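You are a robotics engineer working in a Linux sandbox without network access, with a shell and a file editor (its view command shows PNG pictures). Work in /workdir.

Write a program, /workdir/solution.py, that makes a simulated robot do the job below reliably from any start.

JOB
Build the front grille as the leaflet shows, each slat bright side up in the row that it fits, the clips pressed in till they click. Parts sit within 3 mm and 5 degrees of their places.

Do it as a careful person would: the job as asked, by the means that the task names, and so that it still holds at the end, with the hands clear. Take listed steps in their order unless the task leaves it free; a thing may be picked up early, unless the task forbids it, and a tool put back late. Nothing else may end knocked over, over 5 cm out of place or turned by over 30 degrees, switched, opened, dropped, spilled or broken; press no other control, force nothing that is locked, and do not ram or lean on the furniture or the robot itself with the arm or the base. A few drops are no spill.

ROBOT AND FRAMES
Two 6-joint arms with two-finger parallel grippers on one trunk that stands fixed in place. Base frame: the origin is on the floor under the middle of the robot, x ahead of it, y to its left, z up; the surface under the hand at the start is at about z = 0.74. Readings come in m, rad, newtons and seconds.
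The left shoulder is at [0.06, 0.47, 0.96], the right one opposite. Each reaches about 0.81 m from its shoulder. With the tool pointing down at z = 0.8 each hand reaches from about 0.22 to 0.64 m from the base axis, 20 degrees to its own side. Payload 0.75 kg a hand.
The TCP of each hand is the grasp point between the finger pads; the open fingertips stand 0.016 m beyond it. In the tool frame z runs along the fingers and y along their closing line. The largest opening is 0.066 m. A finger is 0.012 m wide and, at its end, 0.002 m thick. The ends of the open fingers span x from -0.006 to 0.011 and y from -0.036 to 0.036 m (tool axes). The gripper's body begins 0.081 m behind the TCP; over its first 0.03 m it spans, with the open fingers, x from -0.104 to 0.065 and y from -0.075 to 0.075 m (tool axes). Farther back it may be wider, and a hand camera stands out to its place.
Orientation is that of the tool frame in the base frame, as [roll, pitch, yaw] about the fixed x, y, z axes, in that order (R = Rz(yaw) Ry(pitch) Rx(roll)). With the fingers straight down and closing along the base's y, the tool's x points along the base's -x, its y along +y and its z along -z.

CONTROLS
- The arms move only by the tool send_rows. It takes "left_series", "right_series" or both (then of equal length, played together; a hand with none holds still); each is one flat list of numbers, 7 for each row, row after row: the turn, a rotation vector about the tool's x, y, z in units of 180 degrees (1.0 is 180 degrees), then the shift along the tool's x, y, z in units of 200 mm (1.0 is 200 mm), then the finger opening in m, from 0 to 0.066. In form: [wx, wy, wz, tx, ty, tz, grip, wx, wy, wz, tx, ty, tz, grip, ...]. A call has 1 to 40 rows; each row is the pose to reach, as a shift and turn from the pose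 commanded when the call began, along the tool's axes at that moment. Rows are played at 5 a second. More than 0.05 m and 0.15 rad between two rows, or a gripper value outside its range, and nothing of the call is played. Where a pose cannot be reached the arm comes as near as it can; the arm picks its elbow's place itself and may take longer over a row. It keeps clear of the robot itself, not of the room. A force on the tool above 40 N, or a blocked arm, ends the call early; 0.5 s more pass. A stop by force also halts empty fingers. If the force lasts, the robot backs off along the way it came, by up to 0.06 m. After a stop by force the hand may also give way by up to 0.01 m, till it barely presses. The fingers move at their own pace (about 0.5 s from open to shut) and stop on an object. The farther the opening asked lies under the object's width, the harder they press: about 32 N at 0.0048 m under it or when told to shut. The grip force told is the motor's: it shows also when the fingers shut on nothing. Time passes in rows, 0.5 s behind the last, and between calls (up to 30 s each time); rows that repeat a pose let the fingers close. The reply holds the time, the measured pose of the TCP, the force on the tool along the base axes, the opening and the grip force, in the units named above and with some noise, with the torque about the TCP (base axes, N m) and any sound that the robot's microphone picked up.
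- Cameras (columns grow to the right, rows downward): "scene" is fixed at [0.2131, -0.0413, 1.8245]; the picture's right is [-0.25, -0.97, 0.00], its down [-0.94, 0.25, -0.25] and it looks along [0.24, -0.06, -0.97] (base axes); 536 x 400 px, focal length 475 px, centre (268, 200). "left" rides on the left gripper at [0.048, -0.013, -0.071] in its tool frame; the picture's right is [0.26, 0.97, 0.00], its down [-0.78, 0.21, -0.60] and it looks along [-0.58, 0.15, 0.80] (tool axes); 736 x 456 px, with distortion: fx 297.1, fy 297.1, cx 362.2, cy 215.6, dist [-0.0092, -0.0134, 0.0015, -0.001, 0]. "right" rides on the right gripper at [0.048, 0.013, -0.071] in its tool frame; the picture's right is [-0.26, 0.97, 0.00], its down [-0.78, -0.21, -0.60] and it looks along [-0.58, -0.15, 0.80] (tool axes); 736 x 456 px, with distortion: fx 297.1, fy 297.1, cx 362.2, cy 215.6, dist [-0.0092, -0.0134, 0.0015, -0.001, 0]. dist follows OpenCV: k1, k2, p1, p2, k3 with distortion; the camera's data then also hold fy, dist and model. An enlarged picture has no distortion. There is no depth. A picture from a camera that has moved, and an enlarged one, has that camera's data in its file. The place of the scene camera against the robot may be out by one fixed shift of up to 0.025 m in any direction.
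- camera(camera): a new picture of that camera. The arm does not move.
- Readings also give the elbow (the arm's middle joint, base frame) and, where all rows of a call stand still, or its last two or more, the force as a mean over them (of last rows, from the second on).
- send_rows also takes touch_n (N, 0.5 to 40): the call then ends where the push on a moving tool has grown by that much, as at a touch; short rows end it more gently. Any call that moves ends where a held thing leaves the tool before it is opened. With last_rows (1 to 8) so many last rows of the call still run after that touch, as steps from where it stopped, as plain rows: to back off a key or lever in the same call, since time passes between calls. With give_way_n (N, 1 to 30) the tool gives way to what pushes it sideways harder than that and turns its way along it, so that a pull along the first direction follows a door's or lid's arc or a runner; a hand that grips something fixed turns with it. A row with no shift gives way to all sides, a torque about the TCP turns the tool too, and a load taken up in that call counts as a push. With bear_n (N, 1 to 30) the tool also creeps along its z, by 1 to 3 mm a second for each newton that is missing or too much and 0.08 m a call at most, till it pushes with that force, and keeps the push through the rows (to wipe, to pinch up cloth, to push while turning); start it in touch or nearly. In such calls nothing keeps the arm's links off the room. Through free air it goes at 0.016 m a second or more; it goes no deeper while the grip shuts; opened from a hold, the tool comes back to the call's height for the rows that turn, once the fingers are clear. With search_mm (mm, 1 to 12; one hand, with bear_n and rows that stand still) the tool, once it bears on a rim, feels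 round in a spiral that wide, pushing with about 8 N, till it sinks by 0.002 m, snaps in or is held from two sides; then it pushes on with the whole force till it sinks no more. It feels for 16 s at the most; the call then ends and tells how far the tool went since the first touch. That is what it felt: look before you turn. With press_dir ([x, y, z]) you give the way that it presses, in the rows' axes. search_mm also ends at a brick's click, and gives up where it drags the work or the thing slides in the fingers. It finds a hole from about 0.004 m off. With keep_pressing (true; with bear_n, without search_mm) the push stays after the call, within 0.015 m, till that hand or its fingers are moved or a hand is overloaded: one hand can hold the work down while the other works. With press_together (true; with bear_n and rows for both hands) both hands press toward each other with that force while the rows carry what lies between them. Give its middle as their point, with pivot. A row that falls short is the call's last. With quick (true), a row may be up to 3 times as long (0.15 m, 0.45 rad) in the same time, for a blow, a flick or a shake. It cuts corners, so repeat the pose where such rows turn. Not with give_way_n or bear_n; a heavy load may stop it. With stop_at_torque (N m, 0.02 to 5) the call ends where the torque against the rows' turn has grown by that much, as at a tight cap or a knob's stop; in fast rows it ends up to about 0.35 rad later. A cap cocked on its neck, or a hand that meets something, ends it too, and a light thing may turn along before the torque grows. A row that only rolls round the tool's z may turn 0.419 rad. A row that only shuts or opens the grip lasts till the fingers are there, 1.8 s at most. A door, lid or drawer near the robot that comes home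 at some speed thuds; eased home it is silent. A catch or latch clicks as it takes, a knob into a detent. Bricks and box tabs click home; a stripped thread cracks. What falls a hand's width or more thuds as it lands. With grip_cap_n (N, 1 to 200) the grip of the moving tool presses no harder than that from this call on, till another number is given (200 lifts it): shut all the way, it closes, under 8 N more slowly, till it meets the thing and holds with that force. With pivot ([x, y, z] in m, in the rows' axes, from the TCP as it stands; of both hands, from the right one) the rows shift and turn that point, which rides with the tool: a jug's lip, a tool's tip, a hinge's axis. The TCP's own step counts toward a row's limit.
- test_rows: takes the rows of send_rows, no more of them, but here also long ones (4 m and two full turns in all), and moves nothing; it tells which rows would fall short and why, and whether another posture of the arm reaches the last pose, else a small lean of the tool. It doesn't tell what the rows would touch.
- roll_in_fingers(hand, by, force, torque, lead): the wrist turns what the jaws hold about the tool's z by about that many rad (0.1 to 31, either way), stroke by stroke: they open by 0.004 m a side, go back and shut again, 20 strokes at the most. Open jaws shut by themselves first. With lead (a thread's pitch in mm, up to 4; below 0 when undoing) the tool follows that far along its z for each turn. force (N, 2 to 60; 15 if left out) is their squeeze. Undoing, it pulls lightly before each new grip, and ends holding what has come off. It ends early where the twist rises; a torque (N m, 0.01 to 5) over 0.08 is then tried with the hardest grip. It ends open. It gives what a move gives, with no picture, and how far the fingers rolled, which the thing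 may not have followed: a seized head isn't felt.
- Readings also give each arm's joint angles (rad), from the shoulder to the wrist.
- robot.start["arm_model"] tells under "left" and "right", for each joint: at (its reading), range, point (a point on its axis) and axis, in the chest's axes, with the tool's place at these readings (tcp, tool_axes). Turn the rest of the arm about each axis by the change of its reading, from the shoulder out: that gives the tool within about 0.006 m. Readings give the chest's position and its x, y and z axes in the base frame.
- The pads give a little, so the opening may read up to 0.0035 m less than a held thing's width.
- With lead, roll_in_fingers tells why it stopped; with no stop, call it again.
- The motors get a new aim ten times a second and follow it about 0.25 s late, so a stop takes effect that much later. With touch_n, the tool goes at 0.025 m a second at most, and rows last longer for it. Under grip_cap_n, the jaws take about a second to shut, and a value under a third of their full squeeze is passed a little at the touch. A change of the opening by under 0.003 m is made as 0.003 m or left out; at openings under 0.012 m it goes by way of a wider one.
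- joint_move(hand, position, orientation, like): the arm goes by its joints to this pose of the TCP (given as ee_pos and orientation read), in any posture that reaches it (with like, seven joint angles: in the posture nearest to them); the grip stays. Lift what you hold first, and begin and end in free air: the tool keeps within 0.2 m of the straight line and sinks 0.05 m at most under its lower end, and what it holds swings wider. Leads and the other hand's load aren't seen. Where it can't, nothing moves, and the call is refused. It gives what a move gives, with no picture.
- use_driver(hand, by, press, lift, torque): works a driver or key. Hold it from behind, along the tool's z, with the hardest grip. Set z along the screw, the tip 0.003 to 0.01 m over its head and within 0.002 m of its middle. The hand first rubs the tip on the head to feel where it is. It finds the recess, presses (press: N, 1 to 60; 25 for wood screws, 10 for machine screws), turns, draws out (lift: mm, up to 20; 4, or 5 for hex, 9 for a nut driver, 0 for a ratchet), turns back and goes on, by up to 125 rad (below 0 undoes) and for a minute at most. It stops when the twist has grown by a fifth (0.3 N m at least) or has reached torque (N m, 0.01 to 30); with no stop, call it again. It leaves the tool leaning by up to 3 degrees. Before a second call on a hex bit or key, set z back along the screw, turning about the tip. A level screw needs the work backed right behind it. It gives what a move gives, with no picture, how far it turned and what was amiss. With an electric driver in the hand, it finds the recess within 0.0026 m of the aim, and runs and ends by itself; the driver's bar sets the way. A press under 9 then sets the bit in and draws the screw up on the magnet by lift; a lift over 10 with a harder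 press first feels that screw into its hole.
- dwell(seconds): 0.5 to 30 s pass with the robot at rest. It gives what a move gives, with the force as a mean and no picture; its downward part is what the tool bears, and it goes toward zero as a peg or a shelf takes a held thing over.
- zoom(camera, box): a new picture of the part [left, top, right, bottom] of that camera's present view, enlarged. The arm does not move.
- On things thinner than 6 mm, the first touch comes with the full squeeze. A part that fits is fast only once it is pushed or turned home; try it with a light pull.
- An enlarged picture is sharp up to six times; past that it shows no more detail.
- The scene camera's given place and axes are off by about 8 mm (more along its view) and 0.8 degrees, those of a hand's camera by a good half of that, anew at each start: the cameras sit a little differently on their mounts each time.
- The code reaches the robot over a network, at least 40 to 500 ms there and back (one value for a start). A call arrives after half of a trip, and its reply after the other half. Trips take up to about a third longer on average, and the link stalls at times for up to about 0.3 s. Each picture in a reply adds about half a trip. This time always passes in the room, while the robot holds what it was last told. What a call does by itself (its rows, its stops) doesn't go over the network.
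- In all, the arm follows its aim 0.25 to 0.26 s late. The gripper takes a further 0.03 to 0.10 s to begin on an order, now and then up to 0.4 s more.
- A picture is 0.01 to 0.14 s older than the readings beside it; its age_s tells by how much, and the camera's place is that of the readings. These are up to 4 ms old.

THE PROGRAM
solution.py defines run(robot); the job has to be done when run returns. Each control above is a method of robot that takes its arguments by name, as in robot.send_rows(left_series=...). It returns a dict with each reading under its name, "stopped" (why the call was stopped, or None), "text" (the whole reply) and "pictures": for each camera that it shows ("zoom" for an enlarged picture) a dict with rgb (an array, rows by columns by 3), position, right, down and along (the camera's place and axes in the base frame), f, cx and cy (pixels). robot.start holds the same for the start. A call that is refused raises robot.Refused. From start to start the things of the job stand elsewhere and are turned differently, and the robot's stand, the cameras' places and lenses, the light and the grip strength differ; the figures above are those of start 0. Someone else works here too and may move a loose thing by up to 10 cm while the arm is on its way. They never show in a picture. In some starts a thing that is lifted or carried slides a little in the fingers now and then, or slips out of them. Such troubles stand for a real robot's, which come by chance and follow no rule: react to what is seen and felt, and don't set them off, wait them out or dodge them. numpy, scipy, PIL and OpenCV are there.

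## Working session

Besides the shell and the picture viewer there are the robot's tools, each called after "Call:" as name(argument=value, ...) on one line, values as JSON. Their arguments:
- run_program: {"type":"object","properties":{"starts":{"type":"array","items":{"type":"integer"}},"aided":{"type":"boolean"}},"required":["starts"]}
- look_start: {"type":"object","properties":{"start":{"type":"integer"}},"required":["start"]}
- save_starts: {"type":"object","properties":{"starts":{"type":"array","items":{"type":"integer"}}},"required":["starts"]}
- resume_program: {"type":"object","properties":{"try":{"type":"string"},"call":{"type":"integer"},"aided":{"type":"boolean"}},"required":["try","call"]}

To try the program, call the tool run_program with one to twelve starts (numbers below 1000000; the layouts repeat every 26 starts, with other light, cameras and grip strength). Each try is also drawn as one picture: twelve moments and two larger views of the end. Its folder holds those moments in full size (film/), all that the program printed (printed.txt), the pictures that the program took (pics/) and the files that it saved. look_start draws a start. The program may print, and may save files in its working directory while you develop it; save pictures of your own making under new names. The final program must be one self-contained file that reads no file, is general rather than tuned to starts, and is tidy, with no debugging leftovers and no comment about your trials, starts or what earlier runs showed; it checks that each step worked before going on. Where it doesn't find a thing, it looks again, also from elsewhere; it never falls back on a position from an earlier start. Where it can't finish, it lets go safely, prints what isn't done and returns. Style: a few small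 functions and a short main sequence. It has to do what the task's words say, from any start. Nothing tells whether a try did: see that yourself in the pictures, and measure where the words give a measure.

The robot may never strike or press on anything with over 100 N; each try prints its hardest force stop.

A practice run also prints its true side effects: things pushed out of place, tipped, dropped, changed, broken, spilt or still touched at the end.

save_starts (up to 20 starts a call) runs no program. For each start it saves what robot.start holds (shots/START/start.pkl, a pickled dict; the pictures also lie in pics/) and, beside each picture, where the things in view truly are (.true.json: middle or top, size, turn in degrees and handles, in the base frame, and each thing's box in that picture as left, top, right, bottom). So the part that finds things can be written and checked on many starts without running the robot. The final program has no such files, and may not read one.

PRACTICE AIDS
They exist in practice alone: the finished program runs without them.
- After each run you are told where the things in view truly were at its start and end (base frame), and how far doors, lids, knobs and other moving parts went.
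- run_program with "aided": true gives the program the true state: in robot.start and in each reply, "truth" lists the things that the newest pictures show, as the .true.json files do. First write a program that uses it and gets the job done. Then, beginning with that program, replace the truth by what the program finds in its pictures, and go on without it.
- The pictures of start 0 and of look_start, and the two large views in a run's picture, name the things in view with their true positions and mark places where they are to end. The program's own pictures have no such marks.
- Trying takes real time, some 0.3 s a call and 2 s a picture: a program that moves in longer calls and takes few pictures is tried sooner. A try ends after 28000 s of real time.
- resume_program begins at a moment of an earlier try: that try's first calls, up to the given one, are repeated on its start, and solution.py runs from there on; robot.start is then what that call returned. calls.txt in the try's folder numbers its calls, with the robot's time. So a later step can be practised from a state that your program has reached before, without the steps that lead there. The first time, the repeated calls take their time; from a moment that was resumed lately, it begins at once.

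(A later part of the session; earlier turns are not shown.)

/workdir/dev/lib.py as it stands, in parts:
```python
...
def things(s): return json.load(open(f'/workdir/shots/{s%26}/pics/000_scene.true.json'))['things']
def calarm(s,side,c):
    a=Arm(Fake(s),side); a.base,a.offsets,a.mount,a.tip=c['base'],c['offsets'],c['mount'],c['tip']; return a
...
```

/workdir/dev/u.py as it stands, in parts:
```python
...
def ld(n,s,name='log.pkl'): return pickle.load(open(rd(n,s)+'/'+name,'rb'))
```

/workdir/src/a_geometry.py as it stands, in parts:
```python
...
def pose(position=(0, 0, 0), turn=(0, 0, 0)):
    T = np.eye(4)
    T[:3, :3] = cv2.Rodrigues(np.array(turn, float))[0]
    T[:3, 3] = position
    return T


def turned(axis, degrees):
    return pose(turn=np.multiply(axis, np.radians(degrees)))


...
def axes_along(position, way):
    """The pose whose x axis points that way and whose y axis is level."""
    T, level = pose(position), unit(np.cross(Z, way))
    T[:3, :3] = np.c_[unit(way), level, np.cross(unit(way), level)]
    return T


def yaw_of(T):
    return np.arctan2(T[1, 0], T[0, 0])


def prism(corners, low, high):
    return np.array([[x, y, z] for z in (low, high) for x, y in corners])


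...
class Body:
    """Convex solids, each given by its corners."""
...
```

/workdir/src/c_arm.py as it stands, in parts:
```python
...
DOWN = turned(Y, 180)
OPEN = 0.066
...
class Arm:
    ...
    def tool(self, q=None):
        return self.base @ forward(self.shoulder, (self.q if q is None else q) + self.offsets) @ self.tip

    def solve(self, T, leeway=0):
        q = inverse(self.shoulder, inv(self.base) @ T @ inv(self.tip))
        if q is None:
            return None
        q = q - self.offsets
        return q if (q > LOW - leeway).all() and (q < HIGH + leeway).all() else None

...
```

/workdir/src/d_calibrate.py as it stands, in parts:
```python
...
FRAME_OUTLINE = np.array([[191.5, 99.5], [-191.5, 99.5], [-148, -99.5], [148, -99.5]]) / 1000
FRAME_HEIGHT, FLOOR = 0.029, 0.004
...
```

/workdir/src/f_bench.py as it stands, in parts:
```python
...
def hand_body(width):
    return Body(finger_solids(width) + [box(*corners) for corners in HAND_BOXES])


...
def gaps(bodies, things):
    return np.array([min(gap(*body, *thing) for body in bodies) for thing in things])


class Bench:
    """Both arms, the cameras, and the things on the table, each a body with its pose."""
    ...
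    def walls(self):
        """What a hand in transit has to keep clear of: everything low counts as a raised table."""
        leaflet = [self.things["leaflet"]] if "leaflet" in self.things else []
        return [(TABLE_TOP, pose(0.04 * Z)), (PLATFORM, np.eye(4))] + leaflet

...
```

View /workdir/tmp/m.png

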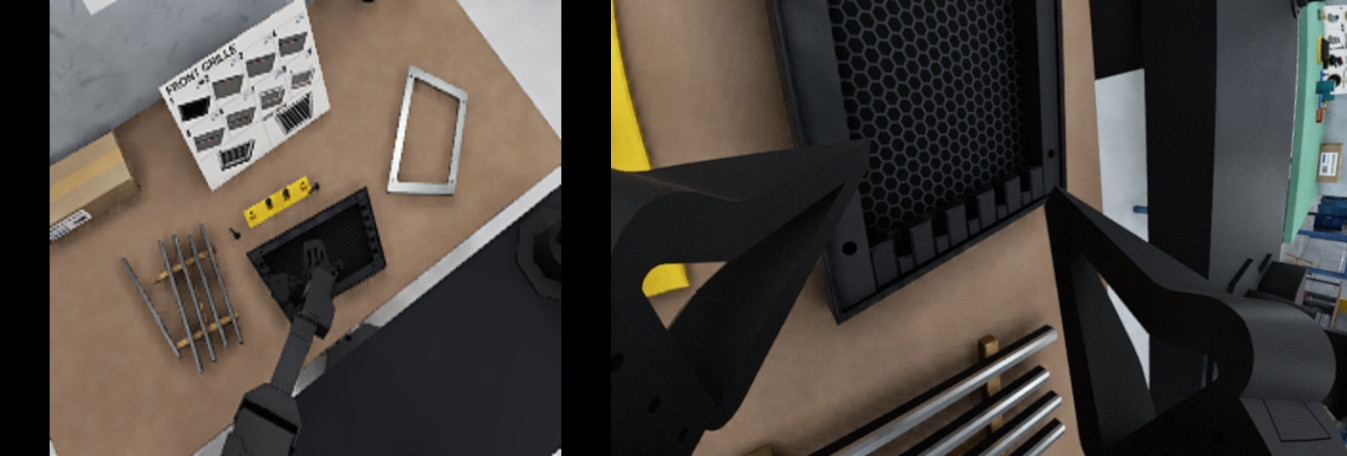

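```bash
cd /workdir/dev; cat >> lib.py <<'E'
def bench_of(n,s):
    o=ld(n,s,'out.pkl'); b=Bench.__new__(Bench); b.arms=[calarm(s,side,o['cal'][side]) for side in ('left','right')]; b.frame=o['frame']
    b.things={k:(Body(v[0]),v[1]) for k,v in o.get('things',{}).items()}; b.grille=[prism(FRAME_OUTLINE,0,FRAME_HEIGHT)]; b.scene_pose=o['scene']
    for a in b.arms: a.goal=a.q=a.parked
    return b,o
E
python3 - <<'E'
from lib import *
for s,p in ((36,[0.636,-0.024,0.76]),(42,[0.602,-0.024,0.76])):
    b,o=bench_of(31,s); p=np.array(p); print(b.things['leaflet'][1][:3,3],np.degrees(yaw_of(b.things['leaflet'][1])))
    for a in b.arms:
        out=(p-a.shoulder)*[1,1,0]
        for gz in (15,35,52):
            best=[]
            for lean in np.arange(0,1.0,0.1):
                ok=[]
                for spin in range(0,360,45):
                    eye=axes_along(p,out)@pose(turn=-lean*Y)@turned(Z,spin)@pose(0.17*Z)@DOWN
                    q=a.solve(eye@inv(turned(Y,-gz))@pose(-a.mount[:3,3]))
                    if q is not None: ok.append((spin,round(q[2],2),round(gaps([(hand_body(OPEN),a.tool(q))],b.walls()).min()*1000)))
                if ok: best.append((round(lean,1),ok))
            print(s,a.side,gz,[(float(l),[tuple(map(float,x)) for x in k]) for l,k in best[:2]])
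E
```

```text
[0.7209 0.0534 0.74  ] 12.0
36 left 15 [(0.4, [(135.0, 0.82, 24.0)]), (0.5, [(135.0, 1.03, 16.0), (180.0, 1.1, 28.0), (225.0, 0.75, 28.0)])]
36 left 35 [(0.3, [(135.0, 0.66, 26.0), (180.0, 0.89, 23.0)]), (0.4, [(135.0, 0.9, 10.0)])]
36 left 52 [(0.3, [(135.0, 0.66, -5.0)]), (0.4, [(135.0, 0.84, -17.0)])]
36 right 15 [(0.3, [(225.0, 0.68, 32.0)]), (0.4, [(135.0, 0.78, 30.0), (225.0, 0.95, 25.0)])]
36 right 35 [(0.2, [(225.0, 0.51, 42.0)]), (0.3, [(135.0, 0.59, 31.0), (225.0, 0.82, 27.0)])]
36 right 52 [(0.3, [(225.0, 0.81, -3.0)]), (0.4, [(135.0, 0.78, -10.0), (225.0, 0.96, -15.0)])]
[ 0.7551 -0.2231  0.74  ] -14.0
42 left 15 [(0.4, [(135.0, 0.78, 21.0), (225.0, 0.63, 27.0)]), (0.5, [(135.0, 1.0, 13.0), (225.0, 0.9, 20.0)])]
42 left 35 [(0.3, [(135.0, 0.56, 21.0)]), (0.4, [(135.0, 0.82, 6.0), (225.0, 0.69, 12.0)])]
42 left 52 [(0.5, [(135.0, 0.86, -34.0)]), (0.6, [(135.0, 0.95, -46.0), (225.0, 0.87, -38.0)])]
42 right 15 [(0.2, [(225.0, 0.52, 38.0)]), (0.3, [(135.0, 0.64, 38.0), (225.0, 0.87, 32.0)])]
42 right 35 [(0.2, [(225.0, 0.76, 42.0)]), (0.3, [(135.0, 0.79, 33.0), (225.0, 0.98, 27.0)])]
42 right 52 [(0.2, [(225.0, 0.81, 8.0)]), (0.3, [(135.0, 0.78, 2.0), (225.0, 0.97, -4.0)])]
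```

```bash
cd /workdir && wc -l src/*.py && cat mk.sh && cat src/a_geometry.py src/b_view.py src/c_arm.py
```

```text
  126 src/a_geometry.py
  175 src/b_view.py
  183 src/c_arm.py
  172 src/d_calibrate.py
  155 src/e_parts.py
  171 src/f_bench.py
  161 src/g_plan.py
  173 src/h_hands.py
  184 src/i_job.py
   32 src/x_dev.py
    8 src/x_full.py
   12 src/x_hand.py
   17 src/x_jam.py
   15 src/x_look.py
   50 src/x_noise.py
   24 src/x_rep.py
   21 src/x_res.py
   11 src/x_scene.py
   52 src/x_slat.py
   69 src/x_sur.py
   34 src/x_survey.py
   14 src/x_wig.py
 1859 total
#!/bin/bash
cd /workdir/src; cat [a-w]_*.py x_dev.py x_$1.py > ../solution.py; python3 -c "import ast;ast.parse(open('../solution.py').read())"
"""Builds the front grille: five slats, the surround and four push clips.

The arms calibrate themselves on the frame's honeycomb. Parts are found with the scene
camera, measured with the hand cameras, and looked at again after every step.
Poses are 4x4 matrices; lengths are in metres.
"""
import collections
import copy
import functools
import heapq
import itertools

import cv2
import numpy as np
from numpy.linalg import inv, norm
from scipy.optimize import least_squares
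from scipy.spatial import ConvexHull, cKDTree
from scipy.spatial.transform import Rotation

TABLE = 0.74
X, Y, Z = np.eye(3)


class Trouble(Exception):
    """A step did not go as planned."""


# ---------------------------------------------------------------- geometry

def pose(position=(0, 0, 0), turn=(0, 0, 0)):
    T = np.eye(4)
    T[:3, :3] = cv2.Rodrigues(np.array(turn, float))[0]
    T[:3, 3] = position
    return T


def turned(axis, degrees):
    return pose(turn=np.multiply(axis, np.radians(degrees)))


def turn_of(T):
    return cv2.Rodrigues(np.ascontiguousarray(T[:3, :3]))[0].ravel()


def apply(T, points):
    return np.asarray(points) @ T[:3, :3].T + T[:3, 3]


def stepped(T, step):
    """T shifted by step[:3] and turned about its own origin by step[3:], in world axes."""
    return pose(T[:3, 3] + step[:3], step[3:]) @ pose(-T[:3, 3]) @ T


def step_to(A, B):
    return np.r_[B[:3, 3] - A[:3, 3], turn_of(B @ inv(A))]


def raised(T, height):
    return pose(height * Z) @ T


def unit(vector):
    return vector / norm(vector, axis=-1, keepdims=True)


def axes_along(position, way):
    """The pose whose x axis points that way and whose y axis is level."""
    T, level = pose(position), unit(np.cross(Z, way))
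    T[:3, :3] = np.c_[unit(way), level, np.cross(unit(way), level)]
    return T


def yaw_of(T):
    return np.arctan2(T[1, 0], T[0, 0])


def prism(corners, low, high):
    return np.array([[x, y, z] for z in (low, high) for x, y in corners])


def rectangle(half_x, half_y):
    return np.array([[1, 1], [-1, 1], [-1, -1], [1, -1]]) * [half_x, half_y]


def box(low, high):
    return np.array(list(itertools.product(*zip(low, high))), float)


def circle(radius, count=16):
    angles = np.arange(count) * 2 * np.pi / count
    return radius * np.c_[np.cos(angles), np.sin(angles)]


def along(starts, ends, spacing):
    """Evenly spaced points on segments, and each point's direction."""
    points, ways = [], []
    for a, b in zip(starts, ends):
        count = max(1, round(norm(b - a) / spacing))
        points.append(a + np.outer((np.arange(count) + 0.5) / count, b - a))
        ways.append(np.tile(unit(b - a), (count, 1)))
    return np.vstack(points), np.vstack(ways)


class Body:
    """Convex solids, each given by its corners."""

    def __init__(self, solids):
        self.solids = solids
        hulls = [ConvexHull(corners) for corners in solids]
        self.planes = [np.unique(hull.equations.round(7), axis=0) for hull in hulls]
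        edges = [hull.points[sorted(pair)] for hull in hulls for face in hull.simplices
                 for pair in itertools.combinations(face, 2)]
        points = [np.linspace(a, b, 2 + min(20, int(norm(b - a) / 0.006))) for a, b in edges]
        self.points = np.unique(np.vstack(points).round(6), axis=0)
        self.middle = (self.points.min(axis=0) + self.points.max(axis=0)) / 2
        self.radius = norm(self.points - self.middle, axis=1).max()

    def distance(self, points):
        return min((planes[:, :3] @ points.T + planes[:, 3:]).max(axis=0).min() for planes in self.planes)


def gap(a, A, b, B):
    """How far the body a at the pose A is from b at B; below zero where they overlap."""
    T = inv(B) @ A
    apart = norm(apply(T, a.middle) - b.middle) - a.radius - b.radius
    return apart if apart > 0.03 else min(b.distance(apply(T, a.points)), a.distance(apply(inv(T), b.points)))
# ---------------------------------------------------------------- pictures

AREA = np.array([[0.2, -0.8], [0.8, 0.8]])


def camera_pose(picture):
    u, _, v = np.linalg.svd(np.c_[picture["right"], picture["down"], picture["along"]])
    T = pose(picture["position"])
    T[:3, :3] = u @ v
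    return T


class View:
    """A picture with the corrected pose of its camera."""

    def __init__(self, picture, T):
        self.T, self.f = T, picture["f"]
        self.centre = np.array([picture["cx"], picture["cy"]]) - 0.5
        self.dist = picture.get("dist", np.zeros(5))
        self.rgb = cv2.GaussianBlur(picture["rgb"].astype(np.float32), (0, 0), 0.6)
        self.light = self.rgb.mean(axis=2)
        self.warmth = self.rgb[..., 0] - self.rgb[..., 2]

    def project(self, points):
        x, y, z = np.moveaxis(apply(inv(self.T), points), -1, 0)
        z = np.maximum(z, 1e-6)
        x, y = x / z, y / z
        k1, k2, p1, p2, _ = self.dist
        r2 = np.minimum(x * x + y * y, 3)
        k = 1 + k1 * r2 + k2 * r2 * r2
        bent = [x * k + 2 * p1 * x * y + p2 * (r2 + 2 * x * x),
                y * k + 2 * p2 * x * y + p1 * (r2 + 2 * y * y)]
        return np.stack(bent, axis=-1) * self.f + self.centre

    def sample(self, image, pixels):
        """The image at a two-dimensional array of pixels; NaN outside the picture."""
        pixels = np.clip(pixels, -9, 9999).astype(np.float32)
        return cv2.remap(image, pixels, None, cv2.INTER_LINEAR, borderValue=(np.nan,) * 3)

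    def without(self, T, solids, margin, keep=False):
        """A copy in which convex solids at T are blanked out, but for the pixels to keep."""
        mask = np.zeros(self.light.shape, np.uint8)
        for corners in solids:
            points = apply(T, along(*silhouette(self, T, [corners]), 0.002)[0])
            pixels = self.project(points[apply(inv(self.T), points)[:, 2] > 0.004])
            if len(pixels):
                cv2.fillConvexPoly(mask, cv2.convexHull(np.int32(pixels)), 1)
        mask = cv2.dilate(mask, np.ones((2 * margin + 1,) * 2)) > keep
        view = copy.copy(self)
        view.rgb = np.where(mask[..., None], np.float32(np.nan), self.rgb)
        view.light, view.warmth = view.rgb.mean(axis=2), view.rgb[..., 0] - view.rgb[..., 2]
        return view


def changes(view, earlier):
    """The pixels in which two pictures of a fixed camera differ."""
    ratio = cv2.GaussianBlur(np.log((view.light + 15) / (earlier.light + 15)), (0, 0), 1.5)
    return cv2.dilate(np.uint8(abs(ratio - np.median(ratio)) > 0.2), np.ones((3, 3)))


def usual(view, image):
    """The image's value on the bare table."""
    top = view.sample(np.dstack([image, view.warmth / (view.light + 20)]), view.project(grid(*AREA, TABLE, 0.005)))
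    return np.median(top[..., 0][top[..., 1] > 0.12])


def greyness(view):
    """One on metal, paper and black plastic; zero on the table."""
    return np.nan_to_num(np.clip(1.5 - 2 * view.warmth / usual(view, view.warmth), 0, 1))


def blackness(view):
    return np.clip(2.5 - 4 * view.rgb[..., 0] / usual(view, view.rgb[..., 0]), 0, 1)


def yellowness(view):
    return np.nan_to_num(view.warmth / (view.rgb[..., 0] + 20))


def narrow(view, image, width):
    """The image without the things in it that are wider than width."""
    radius = int(width / 2 * view.f / (view.T[2, 3] - TABLE) * abs(view.T[2, 2]))
    return cv2.morphologyEx(image, cv2.MORPH_TOPHAT, np.ones((2 * radius + 1,) * 2))


def grid(low, high, height, cell):
    xs, ys = np.meshgrid(np.arange(low[0], high[0], cell), np.arange(low[1], high[1], cell))
    return np.dstack([xs, ys, np.full(xs.shape, height)])


def silhouette(view, T, solids):
    """The outlines of convex solids as segments that have the outside on their left."""
    starts, ends = [], []
    for corners in solids:
        seen = apply(inv(view.T) @ T, corners)
        flat = (seen[:, :2] / np.maximum(seen[:, 2:], 0.005)).astype(np.float32)
        hull = cv2.convexHull(flat, returnPoints=False).ravel()
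        starts += list(corners[hull])
        ends += list(corners[np.roll(hull, -1)])
    return starts, ends


def find_edges(view, image, points, ways, reach):
    """Where the image rises most steeply outward, near each point of an outline."""
    pixels = view.project(points)
    ahead = unit(view.project(points + 1e-4 * ways) - pixels + 1e-9)
    outward = ahead[:, ::-1] * [1, -1]
    offsets = np.arange(-reach - 1, reach + 1.1, 0.5)
    lines = pixels[:, None] + offsets[:, None] * outward[:, None]
    profile = sum(view.sample(image, lines + k * ahead[:, None]) for k in (-1, 0, 1)) / 3
    rise = np.nan_to_num(profile[:, 4:] - profile[:, :-4])
    peak = np.clip(rise.argmax(axis=1), 1, rise.shape[1] - 2)
    before, best, after = (rise[np.arange(len(peak)), peak + k] for k in (-1, 0, 1))
    fine = np.clip(0.25 * (after - before) / np.maximum(2 * best - before - after, 1e-6), -0.5, 0.5)
    return pixels + (offsets[peak + 2] + fine)[:, None] * outward, outward, best


def fit_outline(T, views, outline, image_of, spread, reaches, spacing=0.004):
    """Refines the pose T until outline(view, T) lies on the edges in the pictures.

    spread is the uncertainty of T in its own axes. Returns the pose and the share of the
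    visible outline that is borne out.
    """
    step, spread = np.zeros(6), np.asarray(spread, float) + 1e-9
    images = [image_of(view) for view in views]

    def at(step):
        return T @ pose(step[:3] * spread[:3], step[3:] * spread[3:])

    def misses(step):
        return np.concatenate([((view.project(apply(at(step), points)) - found) * outward).sum(axis=1)
                               for view, points, found, outward in matches])

    for reach in reaches:
        matches, visible, now = [], 0, at(step)
        for view, image in zip(views, images):
            points, ways = along(*outline(view, now), spacing)
            seen = np.isfinite(view.sample(image, view.project(apply(now, points))[None])[0])
            found, outward, rise = find_edges(view, image, apply(now, points), ways @ now[:3, :3].T, reach)
            good = seen & (rise > max(4, 0.35 * np.percentile(rise, 90)))
            matches.append((view, points[good], found[good], outward[good]))
            visible += seen.sum()
        step = least_squares(lambda s: np.r_[misses(s), s], step, loss="cauchy",
                             f_scale=max(0.7, reach / 5)).x
    return at(step), (np.abs(misses(step)) < 1.2).sum() / max(visible, 12)


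def best_matches(view, image, area, height, cell, polygons, yaws, margin):
    """The flat poses at which a shape stands out from its surroundings, with scores, best first."""
    def stamp(canvas, T, corner):
        corners = [np.int32(16 * (p @ T[:2, :2].T + T[:2, 3] - corner) / cell) for p in polygons]
        for polygon in corners:
            cv2.fillPoly(canvas, [polygon], 1, shift=4)
        return canvas, cv2.dilate(canvas, np.ones((2 * round(margin / cell) + 1,) * 2))

    top = np.nan_to_num(view.sample(image, view.project(grid(*area, height, cell))))
    radius = int((max(norm(p, axis=1).max() for p in polygons) + margin) / cell) + 2
    best, best_yaw = np.full(top.shape, -1.0), np.zeros(top.shape)
    for yaw in yaws:
        shape, wider = stamp(np.zeros((2 * radius + 1,) * 2, np.uint8), turned(Z, yaw), -radius * cell)
        kernel = shape / shape.sum() - (wider - shape) / (wider - shape).sum()
        score = cv2.filter2D(top, -1, kernel, borderType=cv2.BORDER_CONSTANT)
        best_yaw[score > best], best = yaw, np.maximum(best, score)
    while True:
        row, column = np.unravel_index(best.argmax(), best.shape)
        T = pose([*(area[0] + cell * np.array([column, row])), height]) @ turned(Z, best_yaw[row, column])
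        yield best[row, column], T
        best[stamp(np.zeros(top.shape, np.uint8), T, area[0])[1] > 0] = best[row, column] = -1


def triangulate(views, points):
    """The point nearest to the rays from each view through its point."""
    rays = [unit(point - view.T[:3, 3]) for view, point in zip(views, points)]
    across = [np.eye(3) - np.outer(ray, ray) for ray in rays]
    return np.linalg.solve(sum(across), sum(A @ point for A, point in zip(across, points)))
# ---------------------------------------------------------------- arms

UPPER_ARM, FOREARM, HAND = np.array([0.05955, 0, 0.3]), 0.3, 0.199744
LOW = np.array([-2.0, -1.7, 0.5, -2.9, 0.25, -2.95])
HIGH = np.array([2.0, 1.2, 2.3, 2.9, 1.9, 2.95])
LEEWAY = np.array([0.1, 0.015, 0.25, 0.08, 0.1, 0.06])
DOWN = turned(Y, 180)
OPEN = 0.066
FINGER = np.array([[15.7, -1.5, 8.3, 2.2], [-10, -10.7, 13.5, 13.3],
                   [-30, -18, 22, 24], [-74, -33, 34, 31]]) / 1000


def finger_solids(width):
    """Each finger as convex pieces between its cross-sections (z, x from, x to, thickness)."""
    rings = [[[x, width / 2 + y, z] for x in (near, far) for y in (0, thick)] for z, near, far, thick in FINGER]
    return [np.array(a + b) * [1, side, 1] for a, b in zip(rings, rings[1:]) for side in (1, -1)]


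def forward(shoulder, q):
    T = pose(shoulder, q[0] * Z) @ pose(turn=q[1] * Y) @ pose(UPPER_ARM, (q[2] - np.pi / 2) * Y)
    T = T @ pose(FOREARM * X, q[3] * X) @ pose(turn=q[4] * Y) @ pose(turn=q[5] * X)
    return T @ pose(HAND * X, np.pi / 2 * Y)


def inverse(shoulder, T):
    """Joint angles with the elbow up and the wrist bent down; None if out of reach."""
    x, y, z = T[:3, 3] - HAND * T[:3, 2] - shoulder
    upper, span, kink = norm(UPPER_ARM), norm([x, y, z]), np.arctan2(UPPER_ARM[0], UPPER_ARM[2])
    if not 0.1 < span < upper + FOREARM - 1e-5:
        return None
    lift = np.arccos((upper ** 2 + span ** 2 - FOREARM ** 2) / (2 * upper * span))
    bend = np.arccos((upper ** 2 + FOREARM ** 2 - span ** 2) / (2 * upper * FOREARM))
    q = [np.arctan2(y, x), np.arctan2(np.hypot(x, y), z) - lift - kink, np.pi - bend + kink]
    M = pose(turn=(np.pi / 2 - q[1] - q[2]) * Y) @ pose(turn=-q[0] * Z) @ T
    wrist = [np.arctan2(M[1, 2], -M[2, 2]), np.arccos(M[0, 2]), np.arctan2(M[0, 1], -M[0, 0])]
    return np.array(q + wrist)


class Arm:
    """One arm. Poses are true ones; joint angles are those that the motors read."""

    def __init__(self, robot, side):
        self.robot, self.side = robot, side
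        self.shoulder = np.array([0.06, 0.47 if side == "left" else -0.47, 0.96])
        self.base, self.offsets, self.tip = np.eye(4), np.zeros(6), np.eye(4)
        self.clicks = 0
        self.take(robot.start)
        self.given_mount = inv(self.read) @ camera_pose(robot.start["pictures"][side])
        self.mount = self.given_mount
        self.grip, self.load, self.held = OPEN, None, None
        self.way, self.error = np.zeros(6), np.zeros(6)
        self.parked = np.array([1.07 * np.sign(self.shoulder[1]), -0.1, 1.6, 0, 1.5, 0])
        self.aim, self.goal, self.lost = None, self.q, True

    def take(self, reply):
        self.reply = reply
        turn = Rotation.from_euler("xyz", reply[self.side + "_orientation"]).as_rotvec()
        self.read = pose(reply[self.side + "_ee_pos"], turn)
        self.q = inverse(self.shoulder, self.read)
        self.width = reply[self.side + "_grip_width"]
        self.clicks += "snap" in str(reply.get("heard"))

    def tool(self, q=None):
        return self.base @ forward(self.shoulder, (self.q if q is None else q) + self.offsets) @ self.tip

    def solve(self, T, leeway=0):
        q = inverse(self.shoulder, inv(self.base) @ T @ inv(self.tip))
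        if q is None:
            return None
        q = q - self.offsets
        return q if (q > LOW - leeway).all() and (q < HIGH + leeway).all() else None

    def command(self, q):
        """The pose to command so that sag and friction leave the joints at q."""
        reach = norm((forward(self.shoulder, q)[:3, 3] - self.shoulder)[:2])
        sag = np.array([0, 0.038, 0.019, 0, 0.004, 0]) * reach
        friction = np.array([0.005, 0.026 * reach, 0.007, 0.002, 0.003, 0.004])
        return forward(self.shoulder, q - sag + friction * self.way - self.error)

    def jump(self, q):
        """Goes to q by the joints, which also makes the commanded pose known."""
        self.way, self.error = np.zeros(6), np.zeros(6)
        aim, mirror = self.command(q), -1 if self.side == "left" else 1
        self.take(self.robot.joint_move(
            hand=self.side, position=aim[:3, 3].tolist(),
            orientation=Rotation.from_matrix(aim[:3, :3]).as_euler("xyz").tolist(),
            like=(np.insert(q, 2, 0) * [mirror, 1, 1, 1, mirror, 1, mirror]).tolist()))
        self.aim, self.goal, self.lost = aim, q, False

    def send(self, aims, **options):
        """Plays commanded poses; tells whether all of them were played."""
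        rows, last = [], self.aim
        for aim in aims:
            step = step_to(last, aim)
            count = int(max(norm(step[:3]) / 0.048, norm(step[3:]) / 0.145)) + 1
            rows += [stepped(last, step * (k + 1) / count) for k in range(count)]
            last = aim
        for first in range(0, len(rows), 40):
            moves = [inv(self.aim) @ row for row in rows[first:first + 40]]
            series = [[*turn_of(move) / np.pi, *move[:3, 3] / 0.2, self.grip] for move in moves]
            self.take(self.robot.send_rows(**{self.side + "_series": np.ravel(series).tolist()},
                                           **options))
            self.aim = self.aim @ moves[-1]
            if self.reply["stopped"]:
                self.aim, self.goal, self.lost = self.read, self.q, True
                return False
        return True

    def follow(self, path, rest=None, **options):
        aims = []
        for q in path:
            self.way = np.clip(self.way + (q - self.goal) / 0.002, -1, 1)
            self.goal = q
            aims.append(self.command(q))
        if rest is not None:
            aims.append(aims[-1])
            self.way = rest
        return self.send(aims + [self.command(self.goal)], **options)

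    def swing(self, a, b, pace=0.04):
        """Rows of joint angles from a to b that start and end gently."""
        probes = [self.tool(a + (b - a) * t) for t in np.linspace(0, 1, 9)]
        steps = np.array([step_to(A, B) for A, B in zip(probes, probes[1:])])
        size = np.maximum(norm(steps[:, :3], axis=1), 0.3 * norm(steps[:, 3:], axis=1)).max()
        count = int(8 * size / pace) + 1
        shares = np.cumsum([0.5] + [1] * (count - 1) + [0.5]) / count
        return [a + (b - a) * share for share in shares]

    def line(self, A, B, pace):
        """Rows of joint angles for a straight move; None if part of it is out of reach."""
        step = step_to(A, B)
        count = int(max(norm(step[:3]), 0.2 * norm(step[3:])) / pace) + 1
        path = [self.solve(stepped(A, step * (k + 1) / count), LEEWAY) for k in range(count)]
        return None if any(q is None for q in path) else path

    def slide(self, T, pace=0.006, **options):
        path = self.line(self.tool(self.goal), T, pace)
        if path is None:
            raise Trouble("a straight move is out of reach")
        return self.follow(path, **options)

    def settle(self, T, onward):
        """Comes to rest at T with each joint's friction taken up toward the pose onward."""
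        q, beyond = self.solve(T, LEEWAY), self.solve(onward, LEEWAY)
        if q is None or beyond is None:
            raise Trouble("a pose is out of reach")
        run_up = np.sign(beyond - q) * [0.010, 0.016, 0.012, 0.012, 0.012, 0.016]
        for count in (1, 2, 3):
            self.follow([q - run_up * share for share in (1, 1, 0.7, 0.4, 0.15, 0)], np.clip((beyond - q) / 0.008, -1, 1))
            self.error = self.error + (self.q - q) / count
        LOG('settle', mm(step_to(self.tool(), T)))

    def make_good(self):
        """Takes up what the last move fell short by; returns what is still missing."""
        error = self.error
        for _ in range(3):
            miss = step_to(self.tool(), self.tool(self.goal))[:3]
            if norm(miss) < 0.0012:
                break
            self.error = self.error + 0.7 * (self.q - self.goal)
            self.follow([self.goal])
        self.error = error
        LOG('make good', mm(miss), mm(step_to(self.tool(), self.tool(self.goal))[:3]))
        return norm(step_to(self.tool(), self.tool(self.goal))[:3])

    def set_grip(self, width, **options):
        self.grip = width
        return self.send([self.aim] * 2, **options)

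    def look(self, window=None):
        if window is None:
            picture = self.robot.camera(camera=self.side)["pictures"][self.side]
        else:
            picture = self.robot.zoom(camera=self.side, box=list(window))["pictures"]["zoom"]
        q = inverse(self.shoulder, camera_pose(picture) @ inv(self.given_mount))
        view = View(picture, self.tool(q) @ self.mount)
        view.q, view.width = q, self.width
        return view

    def unfingered(self, view):
        return view.without(view.T @ inv(self.mount), finger_solids(view.width), 5)
```

```bash
cd /workdir && cat src/d_calibrate.py src/e_parts.py
```

```text
# ---------------------------------------------------------------- calibration

FRAME_OUTLINE = np.array([[191.5, 99.5], [-191.5, 99.5], [-148, -99.5], [148, -99.5]]) / 1000
FRAME_HEIGHT, FLOOR = 0.029, 0.004
CELL = np.array([0.009715, 0.00865])
FIRST_CELL = -CELL / [2, 3]
GAZE = pose(turn=-0.26 * Y)


def frame_edges(view, T):
    return silhouette(view, T, [prism(FRAME_OUTLINE, 0, FRAME_HEIGHT)])


def nearest_cell(points):
    """The honeycomb's lattice vectors nearest to the given ones."""
    row = np.round(points[..., 1] / CELL[1])
    column = np.round(points[..., 0] / CELL[0] - row / 2) + row / 2
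    return np.stack([column, row], axis=-1) * CELL


def find_cells(view, frame, threshold):
    """The middles of the honeycomb's cells in the frame's axes, as the view's pose has them."""
    pixel, half, corner = 0.0005, 12, np.array([-0.2, -0.12])
    patch = grid([-half * pixel] * 2, [(half + 0.5) * pixel] * 2, 0, pixel)[..., :2]
    sides = np.abs((patch - nearest_cell(patch)) @ circle(1, 6).T).max(axis=2)
    cell = cv2.GaussianBlur(np.float32(np.clip((sides - 0.0039) / pixel, 0, 1)), (0, 0), 1.2)
    floor = view.sample(np.log(view.light + 8), view.project(apply(frame, grid(corner, -corner, FLOOR, pixel))))
    score = cv2.matchTemplate(cv2.GaussianBlur(np.nan_to_num(floor), (0, 0), 0.7), cell, cv2.TM_CCOEFF_NORMED)
    peaks = (score == cv2.dilate(score, np.ones((11, 11)))) & (score > threshold) & (score < 0.999)
    v, u = np.array(np.nonzero(peaks[1:-1, 1:-1])) + 1
    before, after = np.c_[score[v, u - 1], score[v - 1, u]], np.c_[score[v, u + 1], score[v + 1, u]]
    fine = 0.5 * (after - before) / (2 * score[v, u, None] - before - after + 1e-9)
    return corner + (np.c_[u, v] + fine + half) * pixel


def link_cells(cells):
    """The largest patch of neighbouring cells, and where each lies in an exact lattice."""
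    steps = nearest_cell(circle(CELL[0], 6))
    gaps, neighbours = cKDTree(cells).query(cells[:, None] + steps)
    best, left = {}, set(range(len(cells)))
    while len(left) > len(best):
        queue = [left.pop()]
        patch = {queue[0]: np.zeros(2)}
        for i in queue:
            for step, gap, j in zip(steps, gaps[i], neighbours[i]):
                if gap < 0.0022 and j in left:
                    left.remove(j)
                    queue.append(j)
                    patch[j] = patch[i] + step
        best = max(best, patch, key=len)
    seen, exact = cells[list(best)], np.array(list(best.values()))
    return seen, exact + nearest_cell((seen - exact).mean(axis=0) - FIRST_CELL) + FIRST_CELL


def aim_by_honeycomb(view, frame):
    """Corrects the view's pose, up to whole cells; tells whether that worked."""
    def on_floor(cells):
        return apply(frame, np.insert(cells, 2, FLOOR, axis=1))

    def misses(step):
        view.T = stepped(start, step)
        return (view.project(on_floor(exact)) - pixels).ravel()

    for threshold in (0.45, 0.65, 0.7):
        cells = find_cells(view, frame, threshold)
        if len(cells) < 50:
            return False
        seen, exact = link_cells(cells)
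        start, pixels = view.T, view.project(on_floor(seen))
        step = least_squares(misses, np.zeros(6), loss="soft_l1", f_scale=0.3, x_scale=0.01).x
        miss = np.median(np.abs(misses(step)))
    return len(seen) >= 50 and miss < 0.15


def fit_arm(arm, views, level_weight):
    """Fits the joint offsets, the base and the camera's mount to the measured camera poses."""
    spread = np.r_[[0.1] * 6, 0.03, 0.03, 0.01, 0.02, 0.02, 0.04, [0.02] * 6]
    weights = np.r_[level_weight, level_weight, 1, 0.25, 0.25, 0.25] / 0.0002

    def misses(x):
        offsets, base, step = (x * spread).reshape(3, 6)
        arm.offsets, arm.mount = offsets, stepped(arm.given_mount, step)
        arm.base = stepped(pose(arm.shoulder), base) @ pose(-arm.shoulder)
        return np.array([step_to(arm.tool(view.q) @ arm.mount, view.T) * weights for view in views])

    x = least_squares(lambda x: np.r_[misses(x).ravel(), x], np.zeros(18), loss="soft_l1", f_scale=2).x
    return np.abs(misses(x)).max(axis=1)


def finger_edges(view, _):
    """The straight edges of both fingertips that the hand's camera sees against the table."""
    corners = np.array([[7.5, 0, 15.7], [-1.5, 0, 15.7], [-17.8, 4.5, -30], [13.5, 13.25, -10], [8.3, 2.1, 15.7]])
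    a = corners / 1000 + (view.width / 2 - 0.0001) * Y
    b = a * [1, -1, 1]
    return [*a[[1, 2, 4]], *b[[0, 1, 3]]], [*a[[0, 1, 3]], *b[[1, 2, 4]]]


def viewpoints(arm, frame, count, rng):
    """Well spread arm postures from which the hand's camera sees the honeycomb."""
    postures = []
    for _ in range(1500):
        tilt, spin = rng.uniform(-0.65, 0.65, 2), rng.uniform(-np.pi, np.pi)
        middle = apply(frame, [rng.uniform(-0.05, 0.05), 0, 0])
        gaze = pose(middle, [*tilt, 0]) @ pose(rng.uniform(0.2, 0.28) * Z, spin * Z) @ DOWN
        T = gaze @ inv(GAZE) @ pose(-arm.mount[:3, 3])
        q = arm.solve(T)
        if q is not None and norm(tilt) < 0.65 and abs(q[5]) < 2.4 and 0.29 < T[0, 3] < 0.55 and T[2, 3] > TABLE + 0.11:
            postures.append(q)
    if len(postures) < count:
        raise Trouble(f"the {arm.side} hand cannot look at the frame")
    postures = np.array(postures)
    scaled = postures / postures.std(axis=0)
    chosen = [0]
    while len(chosen) < count:
        chosen.append(cKDTree(scaled[chosen]).query(scaled)[0].argmax())
    return sorted(postures[chosen], key=lambda q: q[5])


def count_cells(arm, views, frame):
    """Shifts the views by whole cells till they agree with each other and with the frame's outline."""
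    def contrast(shift):
        T, total = pose(frame[:3, :2] @ shift) @ frame, 0
        for view, (points, ways) in zip(views, outlines):
            rise = find_edges(view, view.light, apply(T, points), ways @ T[:3, :3].T, 1)[2]
            total += np.clip(rise - 15, 0, 25).sum()
        return total

    misses = [step_to(view.T, arm.tool(view.q) @ arm.mount)[:3] @ frame[:3, :2] for view in views]
    for view, miss in zip(views, misses):
        view.T = pose(frame[:3, :2] @ nearest_cell(miss - misses[0] + nearest_cell(misses[0]))) @ view.T
    outlines = [along(*frame_edges(view, frame), 0.01) for view in views]
    shifts = np.unique(nearest_cell(grid([-0.06] * 2, [0.06] * 2, 0, 0.004)).reshape(-1, 2), axis=0)
    shift = max(shifts, key=contrast)
    for view in views:
        view.T = pose(-frame[:3, :2] @ shift) @ view.T


def watch_honeycomb(arm, frame):
    """Views of the honeycomb from many postures, each with its camera's pose worked out."""
    views = []
    for q in viewpoints(arm, frame, 11, np.random.default_rng(0)):
        arm.follow(arm.swing(arm.goal, q) + [q])
        view = arm.look()
        if aim_by_honeycomb(view, frame):
            views.append(view)
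    return views


def calibrate(arm, views, frame):
    """Makes the true pose of the arm's camera known against the frame."""
    fit_arm(arm, views, 0)
    views = [arm.unfingered(view) for view in views]
    count_cells(arm, views, frame)
    misses = fit_arm(arm, views, 1)
    LOG('calibrated', arm.side, len(views), misses.round(1))
    return np.median(misses) < 4


def find_fingers(arm):
    """Makes the fingers' true place known against the hand's camera."""
    spot = pose([0.42, 1.3 * arm.shoulder[1], TABLE + 0.14]) @ DOWN
    arm.follow(arm.swing(arm.goal, arm.solve(spot)))
    views = []
    for width in (0.04, OPEN):
        arm.set_grip(width)
        views.append(arm.look((184, 90, 552, 318)))
        views[-1].T = arm.mount
    fingers, share = fit_outline(np.eye(4), views, finger_edges, lambda view: view.light,
                                 [0.001] * 3 + [0.004, 0.004, 0.05], (20, 8, 3, 3), 0.001)
    LOG('fingers', round(share, 2), mm(step_to(np.eye(4), fingers)))
    if share > 0.5:
        arm.tip, arm.mount = fingers, inv(fingers) @ arm.mount
# ---------------------------------------------------------------- finding things

SLAT_LENGTHS = [0.330, 0.318, 0.306, 0.294, 0.282]
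SURROUND_OUTER = np.array([[186, 95], [-186, 95], [-145, -95], [145, -95]]) / 1000
SURROUND_INNER = np.array([[155, 75], [-155, 75], [-123, -75], [123, -75]]) / 1000
SURROUND_HEIGHT = 0.015
RAILS = [np.r_[SURROUND_OUTER[[k - 1, k]], SURROUND_INNER[[k, k - 1]]] for k in range(4)]
CLIP_SOLIDS = [prism(circle(0.009), 0, 0.01), prism(circle(0.003, 8), -0.026, 0)]
POSTS = 0.055 * np.outer([-1.5, -0.5, 0.5, 1.5], X)
STAND_SOLIDS = [prism(rectangle(0.103, 0.024), 0, 0.003)] + [prism(rectangle(0.0083, 0.0083), 0, 0.034) + p for p in POSTS]
REST_BARS = [rectangle(0.007, 0.095) + [x, 0] for x in (-0.085, 0.085)]
LEAFLET_SOLID = np.array([[x, y, z] for x, z in ((0, 0), (0.193, 0), (0.085, 0.275)) for y in (-0.21, 0.21)])


def spot(view, image, height, cell, polygons, yaws, area=AREA):
    """The score and the pose on the table of the best match for a shape at this height."""
    score, T = next(best_matches(view, image, area, TABLE + height, cell, polygons, yaws, 0.012))
    return score, raised(T, -height)


def spot_frame(view, spread):
    _, T = spot(view, greyness(view), FRAME_HEIGHT / 2, 0.004, [FRAME_OUTLINE], range(0, 360, 3))
    return fit_outline(T, [view], frame_edges, lambda view: view.warmth + view.light / 2, spread, (14, 6, 3, 3))


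def spot_stand(view):
    image = np.clip(4 * yellowness(view) - 1.6, 0, 1)
    score, T = spot(view, image, 0.005, 0.002, [STAND_SOLIDS[0][:4, :2]], range(0, 180, 3))
    return score, fit_outline(T, [view], lambda view, T: silhouette(view, T, STAND_SOLIDS), lambda view: -view.warmth,
                              [0.003, 0.003, 0, 0, 0, 0.03], (5, 3, 2), 0.002)[0]


def spot_rest(view):
    image = np.clip(np.nan_to_num(view.warmth) / usual(view, view.warmth) - 1, 0, 0.3) / 0.3
    return spot(view, image * (yellowness(view) < 0.55), 0.012, 0.002, REST_BARS, range(0, 180, 3))


def spot_leaflet(view, frame):
    """The leaflet's front edge beyond the frame, with table before it and paper behind it."""
    pale = np.clip(1.6 - 2 * yellowness(view) / usual(view, yellowness(view)), 0, 1)
    image, options = pale - narrow(view, pale, 0.05), []
    for yaw in range(-40, 41, 2):
        spots = apply(pose([0.72, 0, TABLE]) @ turned(Z, yaw), grid([-0.3, -0.7], [0.3, 0.7], 0, 0.004))
        strips = cv2.blur(np.nan_to_num(view.sample(image, view.project(spots))), (5, 105))
        rise = np.roll(strips, -3, axis=1) - np.roll(strips, 3, axis=1)
        score = (rise - spots[..., 0] + 0.7) * (abs(spots[..., :2] - [0.74, frame[1, 3]]) < [0.12, 0.25]).all(axis=2)
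        options.append((score.max(), pose(spots.reshape(-1, 3)[score.argmax()]) @ turned(Z, yaw)))
    return max(options, key=lambda option: option[0])


def spot_surround(view):
    return spot(view, narrow(view, greyness(view), 0.07), SURROUND_HEIGHT, 0.004, RAILS, range(0, 360, 3))


def spot_slats(view, area=AREA):
    """Rough poses and lengths of the grey bars in a view."""
    image, steps, found = narrow(view, greyness(view), 0.05), np.arange(-0.25, 0.25, 0.001), []
    for score, T in best_matches(view, image, area, TABLE + 0.024, 0.002, [rectangle(0.13, 0.004)],
                                 np.arange(0, 180, 1.5), 0.012):
        if score < 0.4:
            return found
        lines = apply(T, np.outer(steps, X) + 0.003 * np.outer([-1, 0, 1], Y)[:, None])
        bare = steps[~(view.sample(image, view.project(lines)).max(axis=0) > 0.5)]
        start, end = bare[bare < 0].max(initial=-1), bare[bare >= 0].min(initial=1)
        if 0.2 < end - start < 0.4:
            found.append((T @ pose((start + end) / 2 * X), end - start))


def spot_clips(view):
    """Rough places of small black things, the likeliest first."""
    image = narrow(view, np.nan_to_num(blackness(view), nan=1), 0.04)
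    matches = best_matches(view, image, AREA, TABLE + 0.02, 0.002, [circle(0.007)], [0], 0.014)
    return [T[:3, 3] for score, T in itertools.islice(matches, 6) if score > 0.45]


def slat_end(views, T, width):
    """The top's end of a bar that runs along T's x axis, and how well it stands out in the views."""
    def mean(x, y, long, wide):
        blurred = cv2.blur(colour, (round(long / cell) | 1, round(wide / cell) | 1))
        return np.roll(blurred, (-round(y / cell), -round(x / cell)), (0, 1))

    cell, best = 0.0004, (0, None)
    for height in np.arange(-0.02, 0.0201, 0.001):
        spots, total = apply(T, grid([0.1, -0.018], [0.2, 0.018], height, cell)), 0
        for view in views:
            colour = view.sample(view.colour, view.project(spots))
            hidden, colour = np.isnan(colour[..., 0]), np.nan_to_num(colour)
            inside = mean(-0.007, 0, 0.01, width - 0.001)
            left, right = (norm(inside - mean(-0.007, side * (width / 2 + 0.0012), 0.01, 0.002), axis=2) for side in (1, -1))
            edge = norm(mean(-0.0008, 0, 0.0012, width - 0.002) - mean(0.0008, 0, 0.0012, width - 0.002), axis=2)
            total += (left * right * edge) ** (1 / 6) * (cv2.dilate(np.uint8(hidden), np.ones((5, 9))) == 0)
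        total, spots = total[26:-26, 32:-8] / len(views), spots[26:-26, 32:-8]
        if total.max() >= best[0]:
            best = total.max(), spots.reshape(-1, 3)[total.argmax()]
    return best


def measure_slat(views, T):
    """The pose and the nominal length of the slat whose top is near T; None if the views show none."""
    def shine(across):
        line = apply(T, np.outer(np.linspace(-0.1, 0.1, 20), X) + across * Y)
        return np.nanmedian([view.sample(view.light, view.project(line)[None]) / usual(view, view.light) for view in views])

    for view in views:
        view.colour = np.dstack([0.4 * view.light, view.warmth])
    found = {width: [slat_end(views, T @ turned(Z, way), width) for way in (180, 0)] for width in (0.01, 0.016)}
    (a, start), (b, end) = found[0.01]
    T, roll, depth = axes_along((start + end) / 2, end - start), 0, 0.007
    LOG('shine', round(shine(0), 2), np.round([[s for s, _ in found[w]] for w in found], 1).ravel())
    if shine(0) < 0.4:
        roll, depth = 180, 0.008
        if sum(score for score, _ in found[0.016]) > a + b - 0.5:
            (a, start), (b, end) = found[0.016]
            T, depth = axes_along((start + end) / 2, end - start), 0.005
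            roll = 90 * np.sign(shine(-0.006) - shine(0.006))
    misses = np.abs(np.array(SLAT_LENGTHS) - 0.0015 - norm(end - start))
    LOG('slat', mm(norm(end - start)), roll, mm(T[2, 3] - TABLE), mm(T[2, 0]))
    if misses.min() < 0.0045 and min(a, b) > 3.5:
        return T @ pose(-depth * Z) @ turned(X, roll), SLAT_LENGTHS[misses.argmin()]


def surround_edges(*_):
    outer, inner = (np.insert(corners, 2, SURROUND_HEIGHT, axis=1) for corners in (SURROUND_OUTER[::-1], SURROUND_INNER))
    return np.r_[outer, inner], np.r_[np.roll(outer, -1, axis=0), np.roll(inner, -1, axis=0)]


def clip_edges(view, T):
    return silhouette(view, T, [CLIP_SOLIDS[0], CLIP_SOLIDS[1] * [1, 1, 0.8] - 0.005 * Z])


def measure_clips(views, near):
    """The poses of the clips around a point, the nearest first."""
    def black(points, radius):
        sizes = [1 + int(2 * radius * view.f / norm(view.T[:3, 3] - near)) for view in views]
        shades = np.nan_to_num([view.sample(cv2.blur(image, (size, size)), view.project(points))
                                for view, image, size in zip(views, images, sizes)])
        return (shades.min(axis=0) + shades.mean(axis=0)) / 2

    images = [np.nan_to_num(blackness(view), nan=0.4) for view in views]
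    spots = np.vstack([grid(near[:2] - 0.045, near[:2] + 0.045, TABLE + z, 0.0015) for z in np.arange(0.008, 0.044, 0.002)])
    scores, clips = black(spots, 0.007), []
    while scores.max() > 0.6:
        head = spots.reshape(-1, 3)[scores.argmax()]
        guess, tilt = pose(head - 0.005 * Z), 0.01
        if head[2] < TABLE + 0.028:
            guesses = [pose(head) @ turned(Z, yaw) @ turned(Y, 80) @ pose(-0.005 * Z) for yaw in range(0, 360, 5)]
            shanks = np.array([apply(T, np.outer(np.linspace(-0.024, -0.004, 9), Z)) for T in guesses])
            guess, tilt = guesses[black(shanks, 0.002).mean(axis=1).argmax()], 0.15
        T, share = fit_outline(guess, views, clip_edges if tilt > 0.1 else lambda view, T: silhouette(view, T, CLIP_SOLIDS[:1]),
                               lambda view: view.rgb[..., 0], [0.003, 0.003, 0.003, tilt, tilt, 0], (8, 4, 3, 3), 0.0015)
        LOG('clip', round(scores.max(), 2), round(share, 2), mm(T[:3, 3] - [0, 0, TABLE]), T[:3, 2].round(2))
        if share > 0.5:
            clips.append(axes_along(T[:3, 3], -T[:3, 2]) @ turned(Y, -90) if tilt > 0.1 else pose(T[:3, 3]))
        scores[norm(spots[..., :2] - head[:2], axis=-1) < 0.016] = 0
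    return sorted(clips, key=lambda T: norm(T[:2, 3] - near[:2]))
```

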